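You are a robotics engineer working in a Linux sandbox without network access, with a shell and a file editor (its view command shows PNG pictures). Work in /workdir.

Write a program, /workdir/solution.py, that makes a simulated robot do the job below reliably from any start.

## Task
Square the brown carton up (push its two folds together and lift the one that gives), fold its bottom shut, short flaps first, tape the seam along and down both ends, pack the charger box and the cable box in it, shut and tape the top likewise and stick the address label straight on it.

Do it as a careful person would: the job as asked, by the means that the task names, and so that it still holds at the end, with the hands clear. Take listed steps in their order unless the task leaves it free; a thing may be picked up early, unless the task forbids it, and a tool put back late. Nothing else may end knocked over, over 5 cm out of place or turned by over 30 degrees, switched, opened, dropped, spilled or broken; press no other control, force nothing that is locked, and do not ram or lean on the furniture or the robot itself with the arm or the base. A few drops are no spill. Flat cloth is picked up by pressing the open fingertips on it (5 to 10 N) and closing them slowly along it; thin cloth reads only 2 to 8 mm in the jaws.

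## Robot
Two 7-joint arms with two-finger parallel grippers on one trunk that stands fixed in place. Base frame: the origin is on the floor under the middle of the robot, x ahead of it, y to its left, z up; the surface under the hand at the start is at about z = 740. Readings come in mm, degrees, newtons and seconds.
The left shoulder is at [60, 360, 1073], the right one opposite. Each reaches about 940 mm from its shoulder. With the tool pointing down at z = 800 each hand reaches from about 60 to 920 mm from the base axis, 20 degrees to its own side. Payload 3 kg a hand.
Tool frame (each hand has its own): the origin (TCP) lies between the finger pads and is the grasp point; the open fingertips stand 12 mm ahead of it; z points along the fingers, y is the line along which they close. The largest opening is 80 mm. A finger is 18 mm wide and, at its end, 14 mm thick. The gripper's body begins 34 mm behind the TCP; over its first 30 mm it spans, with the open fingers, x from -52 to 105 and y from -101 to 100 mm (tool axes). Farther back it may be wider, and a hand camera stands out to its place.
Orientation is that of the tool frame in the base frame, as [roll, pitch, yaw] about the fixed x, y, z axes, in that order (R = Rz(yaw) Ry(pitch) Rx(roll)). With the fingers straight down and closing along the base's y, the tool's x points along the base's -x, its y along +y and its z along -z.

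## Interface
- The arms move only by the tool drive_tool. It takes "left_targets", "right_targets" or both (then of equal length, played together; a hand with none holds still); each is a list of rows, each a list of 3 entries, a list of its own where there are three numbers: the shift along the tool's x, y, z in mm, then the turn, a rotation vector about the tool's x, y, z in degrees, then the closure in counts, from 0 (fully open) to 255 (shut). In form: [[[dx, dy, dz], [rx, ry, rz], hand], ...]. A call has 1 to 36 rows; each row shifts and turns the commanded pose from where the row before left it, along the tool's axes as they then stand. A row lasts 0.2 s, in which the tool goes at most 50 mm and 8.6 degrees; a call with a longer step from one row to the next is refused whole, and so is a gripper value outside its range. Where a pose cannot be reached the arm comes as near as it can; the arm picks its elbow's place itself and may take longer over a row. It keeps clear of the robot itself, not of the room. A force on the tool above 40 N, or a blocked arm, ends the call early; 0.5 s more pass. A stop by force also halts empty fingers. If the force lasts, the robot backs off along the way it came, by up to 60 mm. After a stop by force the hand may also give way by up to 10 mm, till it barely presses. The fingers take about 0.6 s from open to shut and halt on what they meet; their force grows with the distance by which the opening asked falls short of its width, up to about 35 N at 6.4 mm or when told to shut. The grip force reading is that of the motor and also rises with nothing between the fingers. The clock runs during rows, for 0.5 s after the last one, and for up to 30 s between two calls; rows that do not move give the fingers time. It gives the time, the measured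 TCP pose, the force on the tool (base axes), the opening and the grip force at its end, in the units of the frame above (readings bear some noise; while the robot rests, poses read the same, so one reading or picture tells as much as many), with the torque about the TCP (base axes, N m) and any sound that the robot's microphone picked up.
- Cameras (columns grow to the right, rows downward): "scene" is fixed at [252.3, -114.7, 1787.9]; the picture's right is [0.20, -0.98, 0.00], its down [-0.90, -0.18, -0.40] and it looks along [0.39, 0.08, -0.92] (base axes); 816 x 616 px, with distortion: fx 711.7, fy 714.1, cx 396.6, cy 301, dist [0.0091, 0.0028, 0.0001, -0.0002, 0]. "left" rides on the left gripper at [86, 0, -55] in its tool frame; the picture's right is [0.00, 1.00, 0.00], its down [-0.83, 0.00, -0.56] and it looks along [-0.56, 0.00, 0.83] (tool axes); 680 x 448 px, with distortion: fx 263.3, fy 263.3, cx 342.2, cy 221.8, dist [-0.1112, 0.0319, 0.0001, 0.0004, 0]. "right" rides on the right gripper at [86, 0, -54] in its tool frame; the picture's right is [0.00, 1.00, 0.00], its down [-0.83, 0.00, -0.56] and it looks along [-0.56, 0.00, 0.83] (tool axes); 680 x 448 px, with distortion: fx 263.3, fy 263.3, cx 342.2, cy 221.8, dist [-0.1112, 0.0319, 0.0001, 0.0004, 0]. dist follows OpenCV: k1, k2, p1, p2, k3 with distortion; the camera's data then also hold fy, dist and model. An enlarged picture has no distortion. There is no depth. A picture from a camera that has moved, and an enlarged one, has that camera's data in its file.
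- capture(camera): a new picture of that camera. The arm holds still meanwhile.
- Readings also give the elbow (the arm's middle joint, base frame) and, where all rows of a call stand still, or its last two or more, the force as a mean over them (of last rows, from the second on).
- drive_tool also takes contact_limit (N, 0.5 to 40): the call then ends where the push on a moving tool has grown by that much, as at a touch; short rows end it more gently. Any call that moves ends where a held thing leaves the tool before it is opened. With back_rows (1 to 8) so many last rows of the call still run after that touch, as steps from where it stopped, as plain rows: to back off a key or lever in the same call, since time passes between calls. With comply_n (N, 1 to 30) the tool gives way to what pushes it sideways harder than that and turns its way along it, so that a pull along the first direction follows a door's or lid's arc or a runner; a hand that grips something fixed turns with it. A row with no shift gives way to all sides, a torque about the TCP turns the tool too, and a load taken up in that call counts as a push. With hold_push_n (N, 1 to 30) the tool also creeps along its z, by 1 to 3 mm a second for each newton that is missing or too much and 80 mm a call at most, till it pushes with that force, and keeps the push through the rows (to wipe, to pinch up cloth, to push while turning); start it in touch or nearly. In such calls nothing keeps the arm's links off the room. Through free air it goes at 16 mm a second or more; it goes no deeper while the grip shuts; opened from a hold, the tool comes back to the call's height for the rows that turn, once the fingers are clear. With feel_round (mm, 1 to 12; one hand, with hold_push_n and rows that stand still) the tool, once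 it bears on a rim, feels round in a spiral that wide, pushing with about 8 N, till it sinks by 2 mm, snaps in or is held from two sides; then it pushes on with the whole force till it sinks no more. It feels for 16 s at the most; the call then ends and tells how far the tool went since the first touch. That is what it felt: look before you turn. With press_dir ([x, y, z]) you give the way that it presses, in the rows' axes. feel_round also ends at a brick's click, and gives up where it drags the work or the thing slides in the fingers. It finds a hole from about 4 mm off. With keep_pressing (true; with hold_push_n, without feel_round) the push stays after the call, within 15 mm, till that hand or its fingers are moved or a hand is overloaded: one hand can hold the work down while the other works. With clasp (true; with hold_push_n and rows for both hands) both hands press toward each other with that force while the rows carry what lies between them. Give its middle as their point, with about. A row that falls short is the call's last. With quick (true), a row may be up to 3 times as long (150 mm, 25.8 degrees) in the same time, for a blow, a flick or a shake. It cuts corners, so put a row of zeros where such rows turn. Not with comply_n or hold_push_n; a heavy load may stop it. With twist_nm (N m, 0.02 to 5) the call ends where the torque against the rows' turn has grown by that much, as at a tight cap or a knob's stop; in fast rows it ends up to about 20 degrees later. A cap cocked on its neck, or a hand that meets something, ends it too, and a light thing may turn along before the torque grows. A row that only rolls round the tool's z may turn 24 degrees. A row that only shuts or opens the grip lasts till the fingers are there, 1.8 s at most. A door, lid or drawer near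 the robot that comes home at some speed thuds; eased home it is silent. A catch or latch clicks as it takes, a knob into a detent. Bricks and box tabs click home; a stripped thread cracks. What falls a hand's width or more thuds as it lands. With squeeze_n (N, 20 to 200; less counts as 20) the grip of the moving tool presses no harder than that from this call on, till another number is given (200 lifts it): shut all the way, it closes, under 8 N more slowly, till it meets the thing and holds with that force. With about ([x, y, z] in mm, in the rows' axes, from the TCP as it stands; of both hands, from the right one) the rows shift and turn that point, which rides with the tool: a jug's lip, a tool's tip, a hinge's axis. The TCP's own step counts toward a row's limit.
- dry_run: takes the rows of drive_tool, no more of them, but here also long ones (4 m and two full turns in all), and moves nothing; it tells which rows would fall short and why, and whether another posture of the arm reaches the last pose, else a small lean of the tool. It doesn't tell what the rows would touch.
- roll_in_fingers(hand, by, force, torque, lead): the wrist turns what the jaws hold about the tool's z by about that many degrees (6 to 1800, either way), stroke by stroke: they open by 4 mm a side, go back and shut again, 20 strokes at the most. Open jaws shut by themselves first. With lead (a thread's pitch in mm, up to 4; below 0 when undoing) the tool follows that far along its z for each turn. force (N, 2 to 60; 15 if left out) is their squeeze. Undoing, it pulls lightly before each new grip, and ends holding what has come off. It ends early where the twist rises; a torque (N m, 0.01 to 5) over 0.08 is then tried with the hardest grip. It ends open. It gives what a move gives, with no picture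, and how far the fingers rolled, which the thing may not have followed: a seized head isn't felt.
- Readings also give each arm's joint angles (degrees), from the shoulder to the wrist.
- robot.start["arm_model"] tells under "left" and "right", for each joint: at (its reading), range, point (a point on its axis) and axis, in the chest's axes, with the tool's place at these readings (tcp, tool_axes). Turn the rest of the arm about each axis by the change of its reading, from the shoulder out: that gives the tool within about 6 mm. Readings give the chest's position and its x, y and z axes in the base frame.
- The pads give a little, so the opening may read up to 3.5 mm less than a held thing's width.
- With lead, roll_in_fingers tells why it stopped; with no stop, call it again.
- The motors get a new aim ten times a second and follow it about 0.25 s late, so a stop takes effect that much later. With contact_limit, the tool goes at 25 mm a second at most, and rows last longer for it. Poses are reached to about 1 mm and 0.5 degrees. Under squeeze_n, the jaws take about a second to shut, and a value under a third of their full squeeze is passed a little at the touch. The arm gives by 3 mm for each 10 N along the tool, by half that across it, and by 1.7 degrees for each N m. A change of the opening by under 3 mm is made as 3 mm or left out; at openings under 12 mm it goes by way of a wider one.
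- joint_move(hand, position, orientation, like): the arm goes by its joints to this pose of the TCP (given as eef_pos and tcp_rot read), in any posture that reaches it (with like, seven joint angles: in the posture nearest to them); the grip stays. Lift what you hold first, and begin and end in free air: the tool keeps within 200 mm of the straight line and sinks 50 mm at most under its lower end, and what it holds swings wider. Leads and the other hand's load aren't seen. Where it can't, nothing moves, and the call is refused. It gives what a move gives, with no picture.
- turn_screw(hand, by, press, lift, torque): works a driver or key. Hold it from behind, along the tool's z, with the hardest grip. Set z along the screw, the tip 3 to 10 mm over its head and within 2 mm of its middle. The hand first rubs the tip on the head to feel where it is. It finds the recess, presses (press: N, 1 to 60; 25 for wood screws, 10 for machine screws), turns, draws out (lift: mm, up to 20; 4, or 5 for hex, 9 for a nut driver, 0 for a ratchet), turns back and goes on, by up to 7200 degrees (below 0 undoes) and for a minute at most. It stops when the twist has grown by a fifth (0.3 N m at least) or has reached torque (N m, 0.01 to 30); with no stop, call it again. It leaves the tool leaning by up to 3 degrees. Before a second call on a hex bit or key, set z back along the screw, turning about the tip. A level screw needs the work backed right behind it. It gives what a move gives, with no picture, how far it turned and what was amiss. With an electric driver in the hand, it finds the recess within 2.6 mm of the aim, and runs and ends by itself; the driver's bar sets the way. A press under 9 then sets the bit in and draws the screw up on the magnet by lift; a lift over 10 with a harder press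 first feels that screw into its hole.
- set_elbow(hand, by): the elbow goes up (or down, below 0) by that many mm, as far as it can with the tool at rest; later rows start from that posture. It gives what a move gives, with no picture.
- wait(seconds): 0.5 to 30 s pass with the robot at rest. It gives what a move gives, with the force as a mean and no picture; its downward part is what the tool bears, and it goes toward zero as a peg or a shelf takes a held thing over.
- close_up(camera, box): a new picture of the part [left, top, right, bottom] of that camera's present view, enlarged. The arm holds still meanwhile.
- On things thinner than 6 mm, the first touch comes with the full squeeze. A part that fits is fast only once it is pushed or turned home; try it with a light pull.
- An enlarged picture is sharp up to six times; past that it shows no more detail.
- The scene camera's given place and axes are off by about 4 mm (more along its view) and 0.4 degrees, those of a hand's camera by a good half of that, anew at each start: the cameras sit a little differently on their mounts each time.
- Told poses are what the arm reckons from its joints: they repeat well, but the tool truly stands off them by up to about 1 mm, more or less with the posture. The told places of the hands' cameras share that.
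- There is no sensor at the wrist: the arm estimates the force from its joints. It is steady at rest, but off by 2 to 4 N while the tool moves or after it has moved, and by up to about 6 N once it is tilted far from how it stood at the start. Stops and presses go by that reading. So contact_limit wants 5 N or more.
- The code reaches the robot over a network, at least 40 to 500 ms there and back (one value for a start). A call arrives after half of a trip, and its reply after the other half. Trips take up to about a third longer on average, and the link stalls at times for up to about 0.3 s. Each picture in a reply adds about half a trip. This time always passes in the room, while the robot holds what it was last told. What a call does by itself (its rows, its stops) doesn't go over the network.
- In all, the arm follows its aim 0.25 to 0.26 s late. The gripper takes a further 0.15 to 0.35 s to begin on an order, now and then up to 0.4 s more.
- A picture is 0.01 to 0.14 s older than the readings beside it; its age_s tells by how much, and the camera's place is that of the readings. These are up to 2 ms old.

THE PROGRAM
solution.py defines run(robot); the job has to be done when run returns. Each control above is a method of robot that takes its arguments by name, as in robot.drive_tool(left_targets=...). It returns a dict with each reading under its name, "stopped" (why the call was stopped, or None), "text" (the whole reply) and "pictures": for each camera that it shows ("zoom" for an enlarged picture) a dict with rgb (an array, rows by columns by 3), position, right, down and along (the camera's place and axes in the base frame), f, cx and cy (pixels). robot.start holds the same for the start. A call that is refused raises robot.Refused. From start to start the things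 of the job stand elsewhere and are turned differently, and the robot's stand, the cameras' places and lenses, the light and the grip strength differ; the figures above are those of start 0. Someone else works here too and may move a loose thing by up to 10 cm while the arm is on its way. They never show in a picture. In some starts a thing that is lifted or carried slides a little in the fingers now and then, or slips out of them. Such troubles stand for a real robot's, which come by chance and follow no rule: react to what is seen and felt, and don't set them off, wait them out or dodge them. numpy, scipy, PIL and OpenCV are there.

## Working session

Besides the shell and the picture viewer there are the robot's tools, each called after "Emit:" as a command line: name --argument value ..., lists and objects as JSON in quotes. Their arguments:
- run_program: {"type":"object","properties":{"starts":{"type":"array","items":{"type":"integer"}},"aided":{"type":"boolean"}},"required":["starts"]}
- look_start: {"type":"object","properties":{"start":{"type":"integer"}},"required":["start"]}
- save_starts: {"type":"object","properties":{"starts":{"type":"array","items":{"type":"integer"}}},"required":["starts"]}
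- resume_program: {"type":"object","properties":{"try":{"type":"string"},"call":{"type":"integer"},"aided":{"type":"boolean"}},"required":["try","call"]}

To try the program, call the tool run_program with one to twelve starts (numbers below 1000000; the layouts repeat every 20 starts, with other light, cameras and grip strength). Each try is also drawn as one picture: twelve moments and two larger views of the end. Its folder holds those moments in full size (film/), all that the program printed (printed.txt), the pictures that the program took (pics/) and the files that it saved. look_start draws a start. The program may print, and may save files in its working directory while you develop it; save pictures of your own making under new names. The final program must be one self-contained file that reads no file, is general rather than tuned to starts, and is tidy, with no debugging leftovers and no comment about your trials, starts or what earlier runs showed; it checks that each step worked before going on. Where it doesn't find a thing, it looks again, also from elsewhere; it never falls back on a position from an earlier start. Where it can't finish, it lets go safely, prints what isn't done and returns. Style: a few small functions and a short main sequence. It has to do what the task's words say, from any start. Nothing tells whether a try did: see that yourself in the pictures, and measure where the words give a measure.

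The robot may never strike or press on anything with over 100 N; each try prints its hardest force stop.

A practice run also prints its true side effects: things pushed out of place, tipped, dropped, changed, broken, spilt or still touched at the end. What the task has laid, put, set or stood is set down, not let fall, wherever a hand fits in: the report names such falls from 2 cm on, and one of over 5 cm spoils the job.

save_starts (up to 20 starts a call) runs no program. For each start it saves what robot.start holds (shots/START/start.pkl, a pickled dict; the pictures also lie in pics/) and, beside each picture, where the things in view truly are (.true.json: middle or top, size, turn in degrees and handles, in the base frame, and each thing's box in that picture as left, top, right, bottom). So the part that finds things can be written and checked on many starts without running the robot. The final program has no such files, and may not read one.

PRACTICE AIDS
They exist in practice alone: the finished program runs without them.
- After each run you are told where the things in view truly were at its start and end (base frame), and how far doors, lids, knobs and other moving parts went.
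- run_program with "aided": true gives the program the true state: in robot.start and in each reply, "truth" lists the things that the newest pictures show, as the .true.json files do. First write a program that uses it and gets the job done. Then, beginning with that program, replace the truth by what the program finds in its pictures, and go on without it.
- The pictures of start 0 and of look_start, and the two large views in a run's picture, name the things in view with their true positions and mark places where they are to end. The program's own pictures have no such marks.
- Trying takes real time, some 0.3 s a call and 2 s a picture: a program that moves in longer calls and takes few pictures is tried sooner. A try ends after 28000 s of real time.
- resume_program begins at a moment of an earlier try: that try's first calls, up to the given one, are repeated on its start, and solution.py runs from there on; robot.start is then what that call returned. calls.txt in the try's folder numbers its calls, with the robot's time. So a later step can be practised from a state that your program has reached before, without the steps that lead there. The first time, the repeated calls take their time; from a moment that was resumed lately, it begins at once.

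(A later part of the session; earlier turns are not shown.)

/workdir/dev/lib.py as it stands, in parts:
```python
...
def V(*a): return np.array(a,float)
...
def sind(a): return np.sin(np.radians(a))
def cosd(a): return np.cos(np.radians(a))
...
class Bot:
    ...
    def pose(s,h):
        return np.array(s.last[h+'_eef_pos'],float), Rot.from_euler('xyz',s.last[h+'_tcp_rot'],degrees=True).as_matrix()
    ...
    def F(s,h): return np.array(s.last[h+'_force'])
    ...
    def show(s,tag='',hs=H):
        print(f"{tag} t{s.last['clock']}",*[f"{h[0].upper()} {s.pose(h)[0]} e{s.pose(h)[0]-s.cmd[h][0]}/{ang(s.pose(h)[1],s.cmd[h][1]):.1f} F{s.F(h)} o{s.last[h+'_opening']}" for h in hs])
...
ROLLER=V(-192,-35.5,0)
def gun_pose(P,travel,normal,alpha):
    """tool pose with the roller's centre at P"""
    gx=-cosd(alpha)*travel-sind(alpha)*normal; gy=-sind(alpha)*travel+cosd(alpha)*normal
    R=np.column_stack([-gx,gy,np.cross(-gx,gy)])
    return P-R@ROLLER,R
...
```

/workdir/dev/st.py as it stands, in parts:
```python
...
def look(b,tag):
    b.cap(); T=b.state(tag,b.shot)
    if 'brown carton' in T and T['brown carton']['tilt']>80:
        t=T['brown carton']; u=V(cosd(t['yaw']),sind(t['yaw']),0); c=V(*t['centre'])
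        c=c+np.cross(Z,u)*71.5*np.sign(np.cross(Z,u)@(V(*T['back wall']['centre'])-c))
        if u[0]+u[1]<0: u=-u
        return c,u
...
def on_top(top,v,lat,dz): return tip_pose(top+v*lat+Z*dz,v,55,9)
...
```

```bash
cd /workdir; cat > dev/e4.py <<'E'
def run(robot):
    b=Bot(robot); b.quiet=True
    c=V(525,-32.5,914.5); u=V(cosd(8),sind(8),0); f0=b.F('right')
    G=lambda a,z,al:gun_pose(c+u*a+Z*z,-u,Z,al)
    def go(P,tag,**k):
        b.go(right=P,step=10,turn=4,rest=1,**k); p,R=b.pose('right'); r=p+R@ROLLER-c
        print(tag,f'roller {r@u:.0f},{r[2]:.0f} F{b.F("right")-f0} T{b.last["right_torque"]} L{b.F("left")} o{b.last["right_opening"]}')
    def snap(): b.r.close_up(camera='scene',box=[200,200,480,410])
    go(G(112,-55,120),'wall'); go(G(104,-55,120),'press'); go(G(104,-30,120),'up'); go(G(104,-5,120),'up')
    go([G(103+(11-p)*cosd(a),(11-p)*sind(a),120-a/6) for a,p in ((0,10),(30,8),(60,6),(90,5))],'corner'); snap()
    go(G(70,7,90),'top'); snap(); go(G(30,8,90),'top'); snap(); look(b,'top')
    go(G(30,40,90),'lift'); snap(); go(G(30,100,90),'lift'); snap(); look(b,'top')
E
cat dev/lib.py dev/sq.py dev/st.py dev/e4.py > solution.py; tail -n 2 runs/030_start9/calls.txt
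```

```text
67 152.7 s drive_tool
68 152.7 s capture
```

Emit:
resume_program --try "030_start9" --call 68 --aided true

```text
start 9: the program ran to its end; ended at 169 s after 16 calls; force stops 0; side effects: pc carton back bottom is still touched; pc gun is still touched; picture: runs/031_start9/film.png
truly, at the start (base frame, mm): brown carton middle [564.0, -154.0, 742.0], turned -123.0 degrees; charger box middle [603.0, 125.0, 758.0], turned 133.0 degrees; brown carton inside top [527.0, -130.0, 813.0], turned -123.0 degrees; cable box middle [490.0, 240.0, 753.0], turned -102.0 degrees; address label middle [748.0, 83.0, 815.0], turned -93.0 degrees; brown carton back wall middle [489.0, -271.0, 751.0], turned to 178.0 degrees (shut 90.0, open 0.0); brown carton back bottom flap middle [416.0, -225.0, 751.0], turned to 0.0 degrees (shut 90.0, open 0.0); brown carton right wall middle [473.0, -297.0, 744.0], turned to 2.0 degrees (shut 90.0, open 0.0); brown carton left wall middle [581.0, -128.0, 748.0], turned to 2.0 degrees (shut 90.0, open 0.0); brown carton right bottom flap middle [403.0, -252.0, 744.0], turned to -0.0 degrees (shut 90.0, open 0.0); brown carton front bottom flap middle [492.0, -107.0, 742.0], turned to 0.0 degrees (shut 90.0, open 0.0); brown carton back top flap middle [562.0, -318.0, 751.0], turned to 0.0 degrees (shut 90.0, open 0.0); brown carton left bottom flap middle [511.0, -84.0, 748.0], turned to 0.0 degrees (shut 90.0, open 0.0); brown carton right top flap middle [542.0, -341.0, 744.0], turned to -0.0 degrees (shut 90.0, open 0.0); brown carton front top flap middle [637.0, -200.0, 742.0], turned to 0.0 degrees (shut 90.0, open 0.0); brown carton left top flap middle [650.0, -173.0, 748.0], turned to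 0.0 degrees (shut 90.0, open 0.0)
truly, at the end (base frame, mm): brown carton middle [490.0, 36.0, 861.0], turned -170.0 degrees; brown carton inside top [502.0, -35.0, 906.0], turned -170.0 degrees; cable box middle [490.0, 240.0, 753.0], turned -102.0 degrees; address label middle [748.0, 83.0, 815.0], turned -93.0 degrees; brown carton back bottom flap middle [504.0, -71.0, 912.0], turned to 90.3 degrees (shut 90.0, open 0.0); brown carton right bottom flap middle [435.0, -48.0, 908.0], turned to 90.1 degrees (shut 90.0, open 0.0); brown carton front bottom flap middle [496.0, 0.0, 913.0], turned to 88.7 degrees (shut 90.0, open 0.0); red tape gun middle [608.0, -25.0, 1158.0], turned -91.0 degrees; brown carton left bottom flap middle [565.0, -23.0, 908.0], turned to 90.1 degrees (shut 90.0, open 0.0); brown carton back wall middle [510.0, -107.0, 861.0], turned to 91.9 degrees (shut 90.0, open 0.0); brown carton right wall middle [399.0, -53.0, 861.0], turned to 88.1 degrees (shut 90.0, open 0.0); brown carton left wall middle [600.0, -18.0, 861.0], turned to 88.1 degrees (shut 90.0, open 0.0); brown carton right top flap middle [399.0, -53.0, 779.0], turned to 0.0 degrees (shut 90.0, open 0.0); brown carton back top flap middle [510.0, -106.0, 775.0], turned to 1.0 degrees (shut 90.0, open 0.0); brown carton front top flap middle [490.0, 35.0, 775.0], turned to 0.9 degrees (shut 90.0, open 0.0); label feeder middle [774.0, 82.0, 777.0], turned -93.0 degrees
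truly, parts that move: brown carton back wall turns from 90 (shut) to 0 (open) degrees: 178 at the start, 91.9 to 178 on the way, 91.9 at the end; brown carton back bottom flap turns from 90 (shut) to 0 (open) degrees: 0 at the start, 0 to 90.4 on the way, 90.3 at the end; brown carton right wall turns from 90 (shut) to 0 (open) degrees: 2 at the start, 2 to 88.1 on the way, 88.1 at the end; brown carton left wall turns from 90 (shut) to 0 (open) degrees: 2 at the start, 2 to 88.1 on the way, 88.1 at the end; brown carton right bottom flap turns from 90 (shut) to 0 (open) degrees: -0 at the start, -0 to 90.1 on the way, 90.1 at the end; brown carton front bottom flap turns from 90 (shut) to 0 (open) degrees: 0 at the start, 0 to 88.7 on the way, 88.7 at the end; brown carton back top flap turns from 90 (shut) to 0 (open) degrees: 0 at the start, 0 to 1.1 on the way, 1 at the end; brown carton left bottom flap turns from 90 (shut) to 0 (open) degrees: 0 at the start, 0 to 90.1 on the way, 90.1 at the end
wall roller 112,-54 F[ 1.5  1.2 -0.1] T[0.0, -0.15, -0.04] L[-1.6  2.5 11.8] o21.8
press roller 110,-57 F[8.1 2.  1. ] T[0.08, -1.09, 0.01] L[-2.8  2.7 12.3] o22.1
   !! heard: rip
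up roller 109,-32 F[ 6.2  1.9 -1.5] T[0.09, -1.1, -0.21] L[-3.2  2.7 12.1] o22.1
   !! heard: rip
up roller 109,-6 F[ 6.8  1.2 -2.4] T[0.24, -0.93, -0.07] L[-3.5  2.7 12.2] o22.1
   !! heard: rip
corner roller 105,6 F[6.5 2.5 0.9] T[0.21, -0.62, 0.08] L[-3.   2.5 12.1] o22.1
top roller 71,10 F[5.5 1.  1.9] T[0.54, -0.63, 0.02] L[-0.5  2.7 11.8] o22.4
   !! heard: rip
top roller 38,11 F[11.7  2.1  5.8] T[0.31, -1.2, -0.02] L[-9.1  1.6 10. ] o22.7
top C[490, 36, 861] y-170 t90 W88,92,88 B[lrfb]90,90,89,90 T[lrfb]?,0,1,1
lift roller 29,41 F[ 0.5  0.1 -1.2] T[-0.14, 0.02, -0.06] L[-1.6  1.3  8.7] o21.8
   !! heard: snap
lift roller 29,101 F[ 1.7  0.9 -0.4] T[-0.02, -0.17, 0.11] L[-2.   0.3  8.7] o21.8
top C[490, 36, 861] y-170 t90 W88,92,88 B[lrfb]90,90,89,90 T[lrfb]?,0,1,1
```

```bash
cd /workdir; ls; ls dev; ls runs | tail -5; ls runs/031_start9 runs/031_start9/pics runs/031_start9/film
```

```text
dev
pics
runs
shots
solution.py
start0
tab.py
aik.py
e1.py
e2.py
e3.py
e4.py
e4_flaps.py
e5.py
geo.py
kin.py
lib.py
lib0.py
mont.py
sq.py
st.py
t1.py
027_start9
028_start9
029_start9
030_start9
031_start9
runs/031_start9:
calls.txt
film
film.png
pics
printed.txt
solution.py

runs/031_start9/film:
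00_134s.png
01_143s.png
02_143s.png
03_153s.png
04_153s.png
05_153s.png
06_163s.png
07_163s.png
08_165s.png
09_169s.png
10_169s.png
11_169s.png

runs/031_start9/pics:
096_scene.json
096_scene.png
102_zoom.json
102_zoom.png
105_zoom.json
105_zoom.png
107_zoom.json
107_zoom.png
108_scene.json
108_scene.png
110_zoom.json
110_zoom.png
112_zoom.json
112_zoom.png
113_scene.json
113_scene.png
```

```bash
cd /workdir; cat dev/lib.py dev/sq.py dev/st.py dev/e4.py dev/e1.py
```

```text
import numpy as np, cv2, json, pickle
from scipy.spatial.transform import Rotation as Rot
np.set_printoptions(precision=1, suppress=True, linewidth=200)
X,Y,Z=np.eye(3)
TABLE=740.
def V(*a): return np.array(a,float)
def unit(v):
    v=np.asarray(v,float); return v/np.linalg.norm(v)
def rot(axis,deg): return Rot.from_rotvec(unit(axis)*np.radians(deg)).as_matrix()
def frame(z,y):
    z=unit(z); y=unit(np.asarray(y,float)-z*np.dot(y,z)); return np.column_stack([np.cross(y,z),y,z])
def framex(z,x): return frame(z,np.cross(z,x))
def sind(a): return np.sin(np.radians(a))
def cosd(a): return np.cos(np.radians(a))
def ang(A,B): return np.degrees(Rot.from_matrix(A.T@B).magnitude())
DOWN=frame(-Z,Y)
H=('left','right')
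def counts(mm): return int(round(np.clip(255*(1-mm/80),0,255)))
class Bot:
    def __init__(s,robot):
        s.r=robot; s.last=robot.start; s.grip={}; s.cmd={}; s.quiet=False; s.strict=True
        for h in H:
            s.cmd[h]=s.pose(h); s.grip[h]=255 if s.last[h+'_grip_force']>8 or s.last[h+'_opening']<1.5 else counts(s.last[h+'_opening'])
    def pose(s,h):
        return np.array(s.last[h+'_eef_pos'],float), Rot.from_euler('xyz',s.last[h+'_tcp_rot'],degrees=True).as_matrix()
    def sync(s,*hs):
        for h in hs or H: s.cmd[h]=s.pose(h)
    def F(s,h): return np.array(s.last[h+'_force'])
    def rows(s,h,path):
        p,R=s.cmd[h]; out=[]
        for q,Q,g in path:
            out.append([[float(v) for v in R.T@(q-p)],[float(v) for v in Rot.from_matrix(R.T@Q).as_rotvec(degrees=True)],int(g)]); p,R=q,Q
        return out
    def go(s,left=None,right=None,step=40,turn=8,gl=None,gr=None,rest=0,tag='',**kw):
        """left/right: a pose or a list of poses (equal length)"""
        T={h:(t if isinstance(t,list) else [t]) for h,t in (('left',left),('right',right)) if t is not None}
        for h,g in (('left',gl),('right',gr)):
            if g is not None:
                s.grip[h]=counts(g); T.setdefault(h,[s.cmd[h]]*max([len(t) for t in T.values()]+[1]))
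        m=max(len(t) for t in T.values())
        T={h:t+[t[-1]]*(m-len(t)) for h,t in T.items()}
        P={h:[] for h in T}; at=dict(s.cmd)
        for j in range(m):
            n=1
            for h in T:
                (p,R),(q,Q)=at[h],T[h][j]
                n=max(n,int(np.ceil(np.linalg.norm(q-p)/step-1e-6)),int(np.ceil(ang(R,Q)/turn-1e-6)))
            for h in T:
                (p,R),(q,Q)=at[h],T[h][j]; w=Rot.from_matrix(R.T@Q).as_rotvec()
                P[h]+=[(p+(np.asarray(q)-p)*k/n,R@Rot.from_rotvec(w*k/n).as_matrix(),s.grip[h]) for k in range(1,n+1)]; at[h]=T[h][j]
        for h in P: P[h]+=[P[h][-1]]*rest
        n=len(P[h])
        for i in range(0,n,36):
            s.last=s.r.drive_tool(**{h+'_targets':s.rows(h,P[h][i:i+36]) for h in P},**kw)
            for h in P: s.cmd[h]=P[h][i:i+36][-1][:2]
            extra=[l for l in s.last['text'].split('\n') if not l.startswith(('left_','right_','clock','chest','left joints','right joints','stops so far'))]
            if extra and 'as much as was asked' not in ' '.join(extra): print('   !!',' | '.join(extra)[:400])
            if s.last['stopped'] or any('short' in l for l in extra):
                s.sync()
                if s.strict and 'contact_limit' not in kw: s.show('FAIL'); print(s.q('left'),s.q('right')); raise SystemError('stop')
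                break
        if not s.quiet: s.show(tag,P)
        return s.last
    def show(s,tag='',hs=H):
        print(f"{tag} t{s.last['clock']}",*[f"{h[0].upper()} {s.pose(h)[0]} e{s.pose(h)[0]-s.cmd[h][0]}/{ang(s.pose(h)[1],s.cmd[h][1]):.1f} F{s.F(h)} o{s.last[h+'_opening']}" for h in hs])
    def jm(s,h,pose,like=None):
        kw={} if like is None else dict(like=[float(v) for v in like])
        s.last=s.r.joint_move(hand=h,position=[float(v) for v in pose[0]],orientation=[float(v) for v in Rot.from_matrix(pose[1]).as_euler('xyz',degrees=True)],**kw); s.sync(h)
        print('jm',h,s.pose(h)[0],s.q(h))
    def q(s,h): return np.array(s.last[h+'_joint angles'])
    def wait(s,t): s.last=s.r.wait(seconds=t); return s.last
    def cap(s,c='scene'):
        s.shot=s.r.capture(camera=c); return s.shot['pictures'][c]
    def truth(s,r=None): return {t['name'].replace('brown carton ',''):t for t in (r or s.last).get('truth',[])}
    def state(s,tag='',r=None):
        T=s.truth(r); o=tag
        if 'brown carton' in T: t=T['brown carton']; o+=f" C{[int(v) for v in t['centre']]} y{t['yaw']:.0f} t{t['tilt']}"
        o+=' W'+','.join(f"{T[n+' wall']['now']:.0f}" if n+' wall' in T else '?' for n in ('right','back','left'))
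        for e in ('bottom','top'):
            o+=f' {e[0].upper()}[lrfb]'+','.join(f"{T[f'{n} {e} flap']['now']:.0f}" if f'{n} {e} flap' in T else '?' for n in ('left','right','front','back'))
        print(o); return T
def cam_pose(eye,target,up):
    al=unit(np.asarray(target,float)-eye); 
    rt=unit(np.cross(al,up)); dn=np.cross(al,rt)
    C=np.column_stack([rt,dn,al]); Ct=np.column_stack([[0,1,0],unit([-0.83,0,-0.56]),unit([-0.56,0,0.83])])
    R=C@Ct.T
    return np.asarray(eye,float)-R@np.array([86,0,-55]),R
ROLLER=V(-192,-35.5,0)
def gun_pose(P,travel,normal,alpha):
    """tool pose with the roller's centre at P"""
    gx=-cosd(alpha)*travel-sind(alpha)*normal; gy=-sind(alpha)*travel+cosd(alpha)*normal
    R=np.column_stack([-gx,gy,np.cross(-gx,gy)])
    return P-R@ROLLER,R
CAMT=np.column_stack([[0,1,0],unit([-0.83,0,-0.56]),unit([-0.56,0,0.83])])
def zoom(b,h,P,w):
    p,R=b.pose(h); c=p+R@np.array([86,0,-55])
    q=(R@CAMT).T@(np.array(P)-c); u=342+263*q[0]/q[2]; v=222+263*q[1]/q[2]
    u=np.clip(u,w,680-w); v=np.clip(v,w*.66,448-w*.66)
    b.shot=b.r.close_up(camera=h, box=[int(u-w),int(v-w*.66),int(u+w),int(v+w*.66)])
    return b.shot['pictures']['zoom']
def square(b,M,u,over=133,dwell=3):
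    A=M-100*u; B=M+100*u
    Rl=framex(-Z*cosd(3)+u*sind(3),-u); Rr=framex(-Z,u)
    L=lambda d,z=1.8:(A+u*d+Z*z-Rl@V(-9,0,12),Rl)
    Rp=lambda P:(P-Rr@V(-9,0,12),Rr)
    def arc(a,pre): return Rp(B+Z*3+(140-pre)*(u*cosd(a)+Z*sind(a))+Z*np.interp(a,[2,12],[0.8,0]))
    b.go(left=L(-10,60),right=Rp(B+150*u+60*Z),gl=50,gr=50)
    b.go(left=L(-10),right=arc(2,-10),step=20,rest=1)
    b.go(left=L(11),right=arc(2,11),step=3,rest=1)
    def both(a):
        d=np.interp(a,[8,25],[11,3])
        if a>48: d=min(d,(59/np.tan(np.radians(a))-3/sind(a)-40+1) if a<100 else -56-(a-100)*12)
        return L(max(d,-170),np.interp(a,[100,110],[1.8,100])), arc(a,np.interp(a,[8,25,45,60,100,125],[11,6,6,8,8,2]))
    a0=2
    for a1 in (16,45,80,110,over):
        S=[both(a) for a in np.linspace(a0,a1,9)[1:]]; a0=a1
        r=b.go(left=[s[0] for s in S],right=[s[1] for s in S],rest=1)
        if r['stopped']: return
    b.cap(); b.state(f"{a1} L{b.F('left')@-u:.0f},{b.F('left')[2]:.0f} R{b.F('right')@u:.0f},{b.F('right')[2]:.0f}",b.shot)
    b.wait(dwell)
    b.go(right=[arc(a,np.interp(a,[90,120],[-4,0])) for a in np.linspace(over,80,18)[1:]])
    b.go(right=(b.cmd['right'][0]+Z*60+u*60,Rr),rest=2)
def side_pose(P,n,e,beta):
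    R=framex(-n*cosd(beta)-e*sind(beta),e*cosd(beta)-n*sind(beta))
    return P-R@V(9,0,12),R
def tip(b,G,n,half,corners,G1,psi0,turn,pre=6,beta=15,tilt=0):
    """clasp at G across n (points to the left hand), turn about n, end above G1"""
    def poses(C,psi,gap,phi=0):
        out=[]
        for s in (1,-1):
            T=rot(n,phi)@rot(np.cross(n,Z),tilt); e=rot(n,psi0)@Z
            out.append(side_pose(C+s*n*(half+gap),T@(s*n),T@e,beta))
        return out
    def go(S,**k): return b.go(left=[s[0] for s in S],right=[s[1] for s in S],**k)
    go([poses(G+Z*100,0,50)],gl=50,gr=50); go([poses(G,0,50)]); go([poses(G,0,10)],rest=1); b.show('open')
    go([poses(G,0,-pre)],step=4,rest=2); b.show('clasp')
    S=[]
    for f in np.linspace(0,1,19):
        low=min((rot(n,f*turn)@c)[2] for c in corners)
        C=G+(G1-G)*f; C[2]=TABLE-low+8
        S.append(poses(C,0,-pre,f*turn))
    go(S,rest=1); b.show('turned'); b.cap(); b.state('air',b.shot)
    C[2]-=9; go([poses(C,0,-pre,turn)],step=4,rest=1); b.show('down')
    go([poses(C,0,15,turn)],step=6); go([poses(C+Z*20,0,60,turn)])
def standing(T):
    """centre (z of wall middle), u (left->right wall), v (front->back)"""
    t=T['brown carton']; u=V(cosd(t['yaw']),sind(t['yaw']),0)
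    c=(V(*T['left wall']['centre'])+V(*T['right wall']['centre']))/2
    v=V(*T['back wall']['centre'])-V(*t['centre']); v[2]=0
    return c,u,unit(v)
def flap_pt(hinge,out,a,r,off=3):
    return hinge+r*(Z*cosd(a)-out*sind(a))+off*(out*cosd(a)+Z*sind(a))
def two(b,S,**k): return b.go(left=[s[0] for s in S],right=[s[1] for s in S],**k)
def tip_pose(P,out,tilt,edge):
    R=framex(-out*sind(tilt)-Z*cosd(tilt),out*cosd(tilt)-Z*sind(tilt)); return P-R@V(edge,0,12),R
def look(b,tag):
    b.cap(); T=b.state(tag,b.shot)
    if 'brown carton' in T and T['brown carton']['tilt']>80:
        t=T['brown carton']; u=V(cosd(t['yaw']),sind(t['yaw']),0); c=V(*t['centre'])
        c=c+np.cross(Z,u)*71.5*np.sign(np.cross(Z,u)@(V(*T['back wall']['centre'])-c))
        if u[0]+u[1]<0: u=-u
        return c,u
def swing(b,c,v,c1,v1,lean=0):
    d=Z*cosd(lean)+v*sind(lean); R=frame(-d,v); P=c+v*71.5+Z*50.5+d*54
    if (R@X)@(X+Y)>0: R=frame(-d,-v)
    b.go(right=(P+d*60+Z*40,R),gr=50); b.go(right=[(P+d*50,R),(P,R)],step=25); b.go(gr=0,rest=3)
    a=np.degrees(np.arctan2(np.cross(v,v1)[2],v@v1))
    b.go(right=[(c+(c1-c)*f+rot(Z,a*f)@(P-c)+Z,rot(Z,a*f)@R) for f in np.linspace(0,1,13)[1:]],rest=1)
    b.go(gr=50,rest=2); p,R=b.cmd['right']; b.go(right=[(p-R@Z*50,R),(p-R@Z*60+Z*50,R)])
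def spread_long(b,c,u):
    v=np.cross(Z,u)
    Lg=lambda a,r,tilt,off:[tip_pose(flap_pt(c+s*v*70+Z*50.5,s*v,a,r,off),s*v,tilt,9) for s in (1,-1)]
    two(b,[Lg(0,140,35,30),Lg(0,100,35,-15),Lg(0,50,35,-22)],gl=0,gr=0)
    two(b,[Lg(x,50,np.interp(x,[-90,-20],[5,35]),np.interp(x,[-30,0],[0,-15])) for x in np.linspace(0,-95,9)[1:]]+[Lg(-60,60,5,-5),Lg(-35,140,5,0)])
def fold_short(b,c,u):
    Sh=lambda a,r,tilt,off=3,edge=-9:[tip_pose(flap_pt(c+s*u*100+Z*47,s*u,a,r,off),s*u,tilt,edge) for s in (1,-1)]
    two(b,[Sh(0,110,10,25),Sh(0,50,10,15)],gl=0,gr=0)
    two(b,[Sh(x,np.interp(x,[0,80,100],[50,50,32]),np.interp(x,[90,140],[10,0]),3,np.interp(x,[75,85],[-9,9])) for x in np.linspace(0,168,19)[1:]],rest=12)
    look(b,'over')
    two(b,[Sh(x,32,0,3,9) for x in (150,120,90)]+[Sh(10,130,10)])
def fold_long(b,c,u,along=-55):
    v=np.cross(Z,u)
    def Lg(a,gap=0,up=0):
        t=np.interp(a,[0,80],[0,55]); o=[]
        for s in (1,-1):
            h=c+s*v*70+Z*50.5+u*along
            P=flap_pt(h,s*v,a,71)-Z*20 if a<0 else flap_pt(h,s*v,a,np.interp(a,[0,40,90],[51,49,48 if s>0 else 34]))
            o.append(tip_pose(P+s*v*gap+Z*up,s*v,t,np.interp(a,[40,65],[-9,9])))
        return o
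    two(b,[Lg(-55,15,100),Lg(-55,15)],gl=0,gr=0)
    two(b,[Lg(x) for x in np.linspace(-55,92,16)]); look(b,'long')
    top=c+u*along+Z*53.5
    b.go(left=[on_top(top,v,22,2),on_top(top,v,-8,2),on_top(top,v,-8,-4)],right=[on_top(top,-v,36,-3)]*3,step=8); b.show('slid')
    b.go(right=[on_top(top,-v,50,20),on_top(top,-v,120,130)]); b.show('left')
def on_top(top,v,lat,dz): return tip_pose(top+v*lat+Z*dz,v,55,9)
def pick_gun(b,g,yaw):
    gx=V(cosd(yaw),sind(yaw),0); gy=np.cross(Z,gx); R=framex(-Z,-gx); P=V(g[0],g[1],TABLE+27)-50*gx-16*gy
    b.go(right=[(P+Z*250,R),(P+Z*60,R)],gr=70); b.go(right=(P,R),step=15); b.go(gr=0,rest=5); b.go(right=(P+Z*300,R),step=30)
def run(robot):
    b=Bot(robot); b.quiet=True
    c=V(525,-32.5,914.5); u=V(cosd(8),sind(8),0); f0=b.F('right')
    G=lambda a,z,al:gun_pose(c+u*a+Z*z,-u,Z,al)
    def go(P,tag,**k):
        b.go(right=P,step=10,turn=4,rest=1,**k); p,R=b.pose('right'); r=p+R@ROLLER-c
        print(tag,f'roller {r@u:.0f},{r[2]:.0f} F{b.F("right")-f0} T{b.last["right_torque"]} L{b.F("left")} o{b.last["right_opening"]}')
    def snap(): b.r.close_up(camera='scene',box=[200,200,480,410])
    go(G(112,-55,120),'wall'); go(G(104,-55,120),'press'); go(G(104,-30,120),'up'); go(G(104,-5,120),'up')
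    go([G(103+(11-p)*cosd(a),(11-p)*sind(a),120-a/6) for a,p in ((0,10),(30,8),(60,6),(90,5))],'corner'); snap()
    go(G(70,7,90),'top'); snap(); go(G(30,8,90),'top'); snap(); look(b,'top')
    go(G(30,40,90),'lift'); snap(); go(G(30,100,90),'lift'); snap(); look(b,'top')
def run(robot):
    b=Bot(robot); b.quiet=True
    t=b.truth()['brown carton']; u=V(cosd(t['yaw']),sind(t['yaw']),0); w=np.cross(Z,u)
    M=V(*t['centre'][:2],TABLE)
    b.go(left=(M+70*u+Z*200,DOWN),right=(V(450,-500,1000),DOWN))
    R=frame(-Z,-u)
    b.go(left=(M+70*u+Z*40,R),rest=1)
    b.go(left=(M+70*u+Z*18,R),step=5,rest=1)
    M=V(480,-60,TABLE); u=-Y
    b.go(left=(M+70*u+Z*18,DOWN),step=15,turn=4,rest=1)
    b.go(left=(M+70*u+Z*100,DOWN)); b.go(left=(M-130*u+Z*100,DOWN))
    b.cap(); t=b.state('moved',b.shot)['brown carton']
    u=V(cosd(t['yaw']),sind(t['yaw']),0); M=V(*t['centre'][:2],TABLE)
    square(b,M,u,dwell=20)
    b.cap(); T=b.state('free',b.shot); t=T['brown carton']; th=T['left wall']['now']
    u=V(cosd(t['yaw']),sind(t['yaw']),0); M=V(*t['centre'][:2],TABLE); w=np.cross(Z,u)
    h=100; G=M+Z*h+u*(h-3)/np.tan(np.radians(th))
    corners=[w*a+Z*(z-h) for a in (-122,122) for z in (0,143)]
    tip(b,G,-u,103/sind(th) if 0 else 103,corners,G+w*30,-45,90,tilt=(90-th))
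    b.cap(); b.state('stand',b.shot)
```

```bash
cd /workdir; cat dev/mont.py; python dev/mont.py 3 600 runs/031_start9/pics/*zoom.png runs/031_start9/pics/113_scene.png; cat runs/031_start9/printed.txt
```

```text
import sys,cv2,numpy as np
# usage: mont.py cols width files...
cols=int(sys.argv[1]); w=int(sys.argv[2]); fs=sys.argv[3:]
ims=[]
for f in fs:
    im=cv2.imread(f); h=int(im.shape[0]*w/im.shape[1]); im=cv2.resize(im,(w,h),interpolation=cv2.INTER_AREA)
    cv2.putText(im,f.split('/')[-1][:-4],(5,18),0,0.55,(0,255,255),2); ims.append(im)
H=max(i.shape[0] for i in ims)
ims=[np.pad(i,((0,H-i.shape[0]),(0,0),(0,0))) for i in ims]
while len(ims)%cols: ims.append(np.zeros_like(ims[0]))
cv2.imwrite('/workdir/pics/m.png',np.vstack([np.hstack(ims[i:i+cols]) for i in range(0,len(ims),cols)]))
wall roller 112,-54 F[ 1.5  1.2 -0.1] T[0.0, -0.15, -0.04] L[-1.6  2.5 11.8] o21.8
press roller 110,-57 F[8.1 2.  1. ] T[0.08, -1.09, 0.01] L[-2.8  2.7 12.3] o22.1
   !! heard: rip
up roller 109,-32 F[ 6.2  1.9 -1.5] T[0.09, -1.1, -0.21] L[-3.2  2.7 12.1] o22.1
   !! heard: rip
up roller 109,-6 F[ 6.8  1.2 -2.4] T[0.24, -0.93, -0.07] L[-3.5  2.7 12.2] o22.1
   !! heard: rip
corner roller 105,6 F[6.5 2.5 0.9] T[0.21, -0.62, 0.08] L[-3.   2.5 12.1] o22.1
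top roller 71,10 F[5.5 1.  1.9] T[0.54, -0.63, 0.02] L[-0.5  2.7 11.8] o22.4
   !! heard: rip
top roller 38,11 F[11.7  2.1  5.8] T[0.31, -1.2, -0.02] L[-9.1  1.6 10. ] o22.7
top C[490, 36, 861] y-170 t90 W88,92,88 B[lrfb]90,90,89,90 T[lrfb]?,0,1,1
lift roller 29,41 F[ 0.5  0.1 -1.2] T[-0.14, 0.02, -0.06] L[-1.6  1.3  8.7] o21.8
   !! heard: snap
lift roller 29,101 F[ 1.7  0.9 -0.4] T[-0.02, -0.17, 0.11] L[-2.   0.3  8.7] o21.8
top C[490, 36, 861] y-170 t90 W88,92,88 B[lrfb]90,90,89,90 T[lrfb]?,0,1,1
```

View /workdir/pics/m.png

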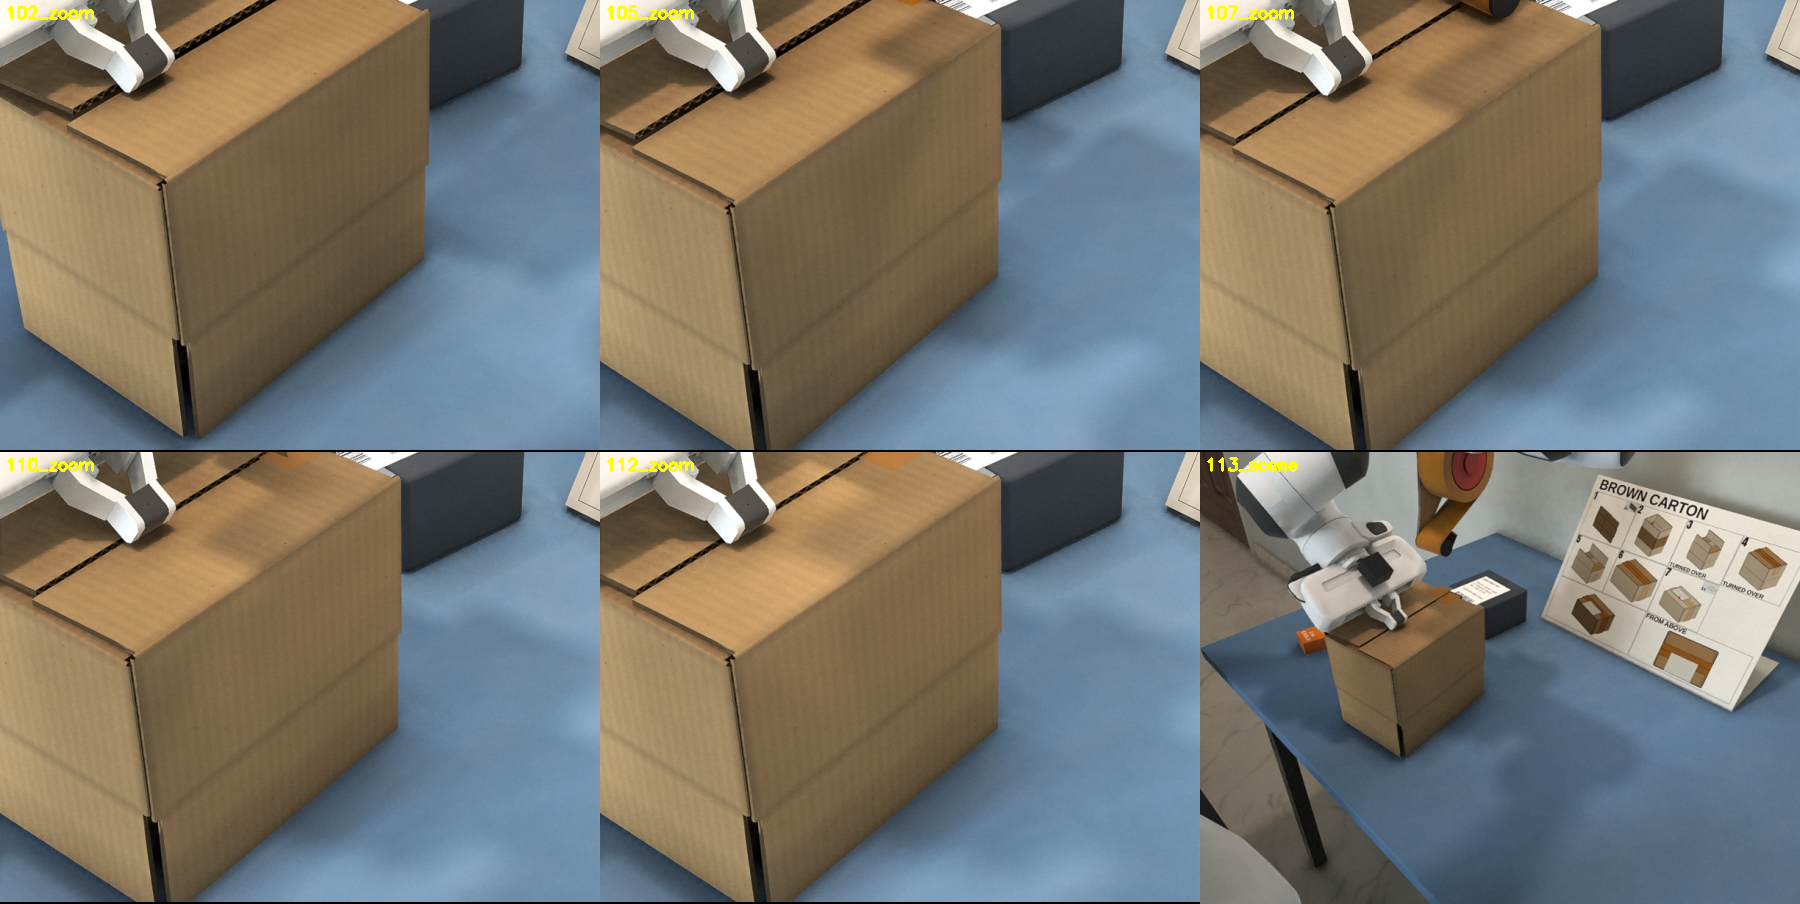

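View /workdir/start0/pics/000_scene.png

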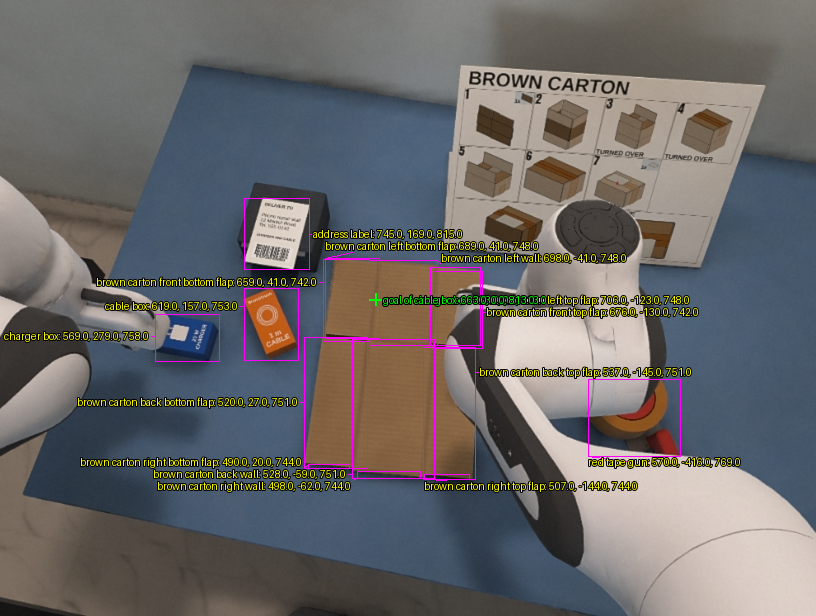

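```bash
cd /workdir; cat > dev/e4.py <<'EOF'
def run(robot):
    b=Bot(robot); b.quiet=True
    c=V(523,-32.5,914.5); u=V(cosd(8),sind(8),0); v=np.cross(Z,u); f0=b.F('right')
    G=lambda a,z,al:gun_pose(c+u*a+Z*z,-u,Z,al)
    def go(P,tag,**k):
        b.go(right=P,step=10,turn=4,rest=1,**k); p,R=b.pose('right'); r=p+R@ROLLER-c
        print(tag,f'roller {r@u:.0f},{r[2]:.0f} F{b.F("right")-f0} T{b.last["right_torque"][1]} L{b.F("left")} o{b.last["right_opening"]}')
    def snap(): b.r.close_up(camera='scene',box=[200,120,500,420])
    p,R=b.cmd['left']; b.go(left=(p-Z*2.5,R))
    go([G(114,-55,120),G(107,-55,120)],'press'); go(G(107,-5,120),'up')
    go([G(106,4,120),G(103,9,115),G(92,9,110)],'corner'); snap()
    go(G(40,8,100),'top'); go(G(-15,8,90),'top'); snap(); look(b,'top')
    b.go(left=[on_top(c-u*55,v,-8,15),on_top(c-u*55,v,50,15),on_top(c-u*20,v,52,15),on_top(c-u*20,v,52,-6)],step=15); b.show('moved'); look(b,'moved')
    go(G(-60,8,65),'top'); go(G(-105,8,45),'top'); snap()
    go([G(-112,5,45),G(-114,-2,45),G(-112,-12,45)],'corner'); go(G(-111,-58,45),'down'); snap()
    for al in (52,59,66): go(G(-111,-58,al),f'tilt{al}')
    snap(); go(G(-135,-58,66),'off'); go(G(-170,-20,66),'off'); snap()
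    b.go(left=on_top(c,v,150,100)); snap(); look(b,'end')
EOF
cat dev/lib.py dev/sq.py dev/st.py dev/e4.py > solution.py
```

```text
(no output)
```

Emit:
resume_program --try "030" --call 68 --aided true

```text
refused: try: one of 020_start9, 021_start9, 022_start9, 023_start9, 024_start9, 025_start9, 026_start9, 027_start9, 028_start9, 029_start9, 030_start9, 031_start9
```

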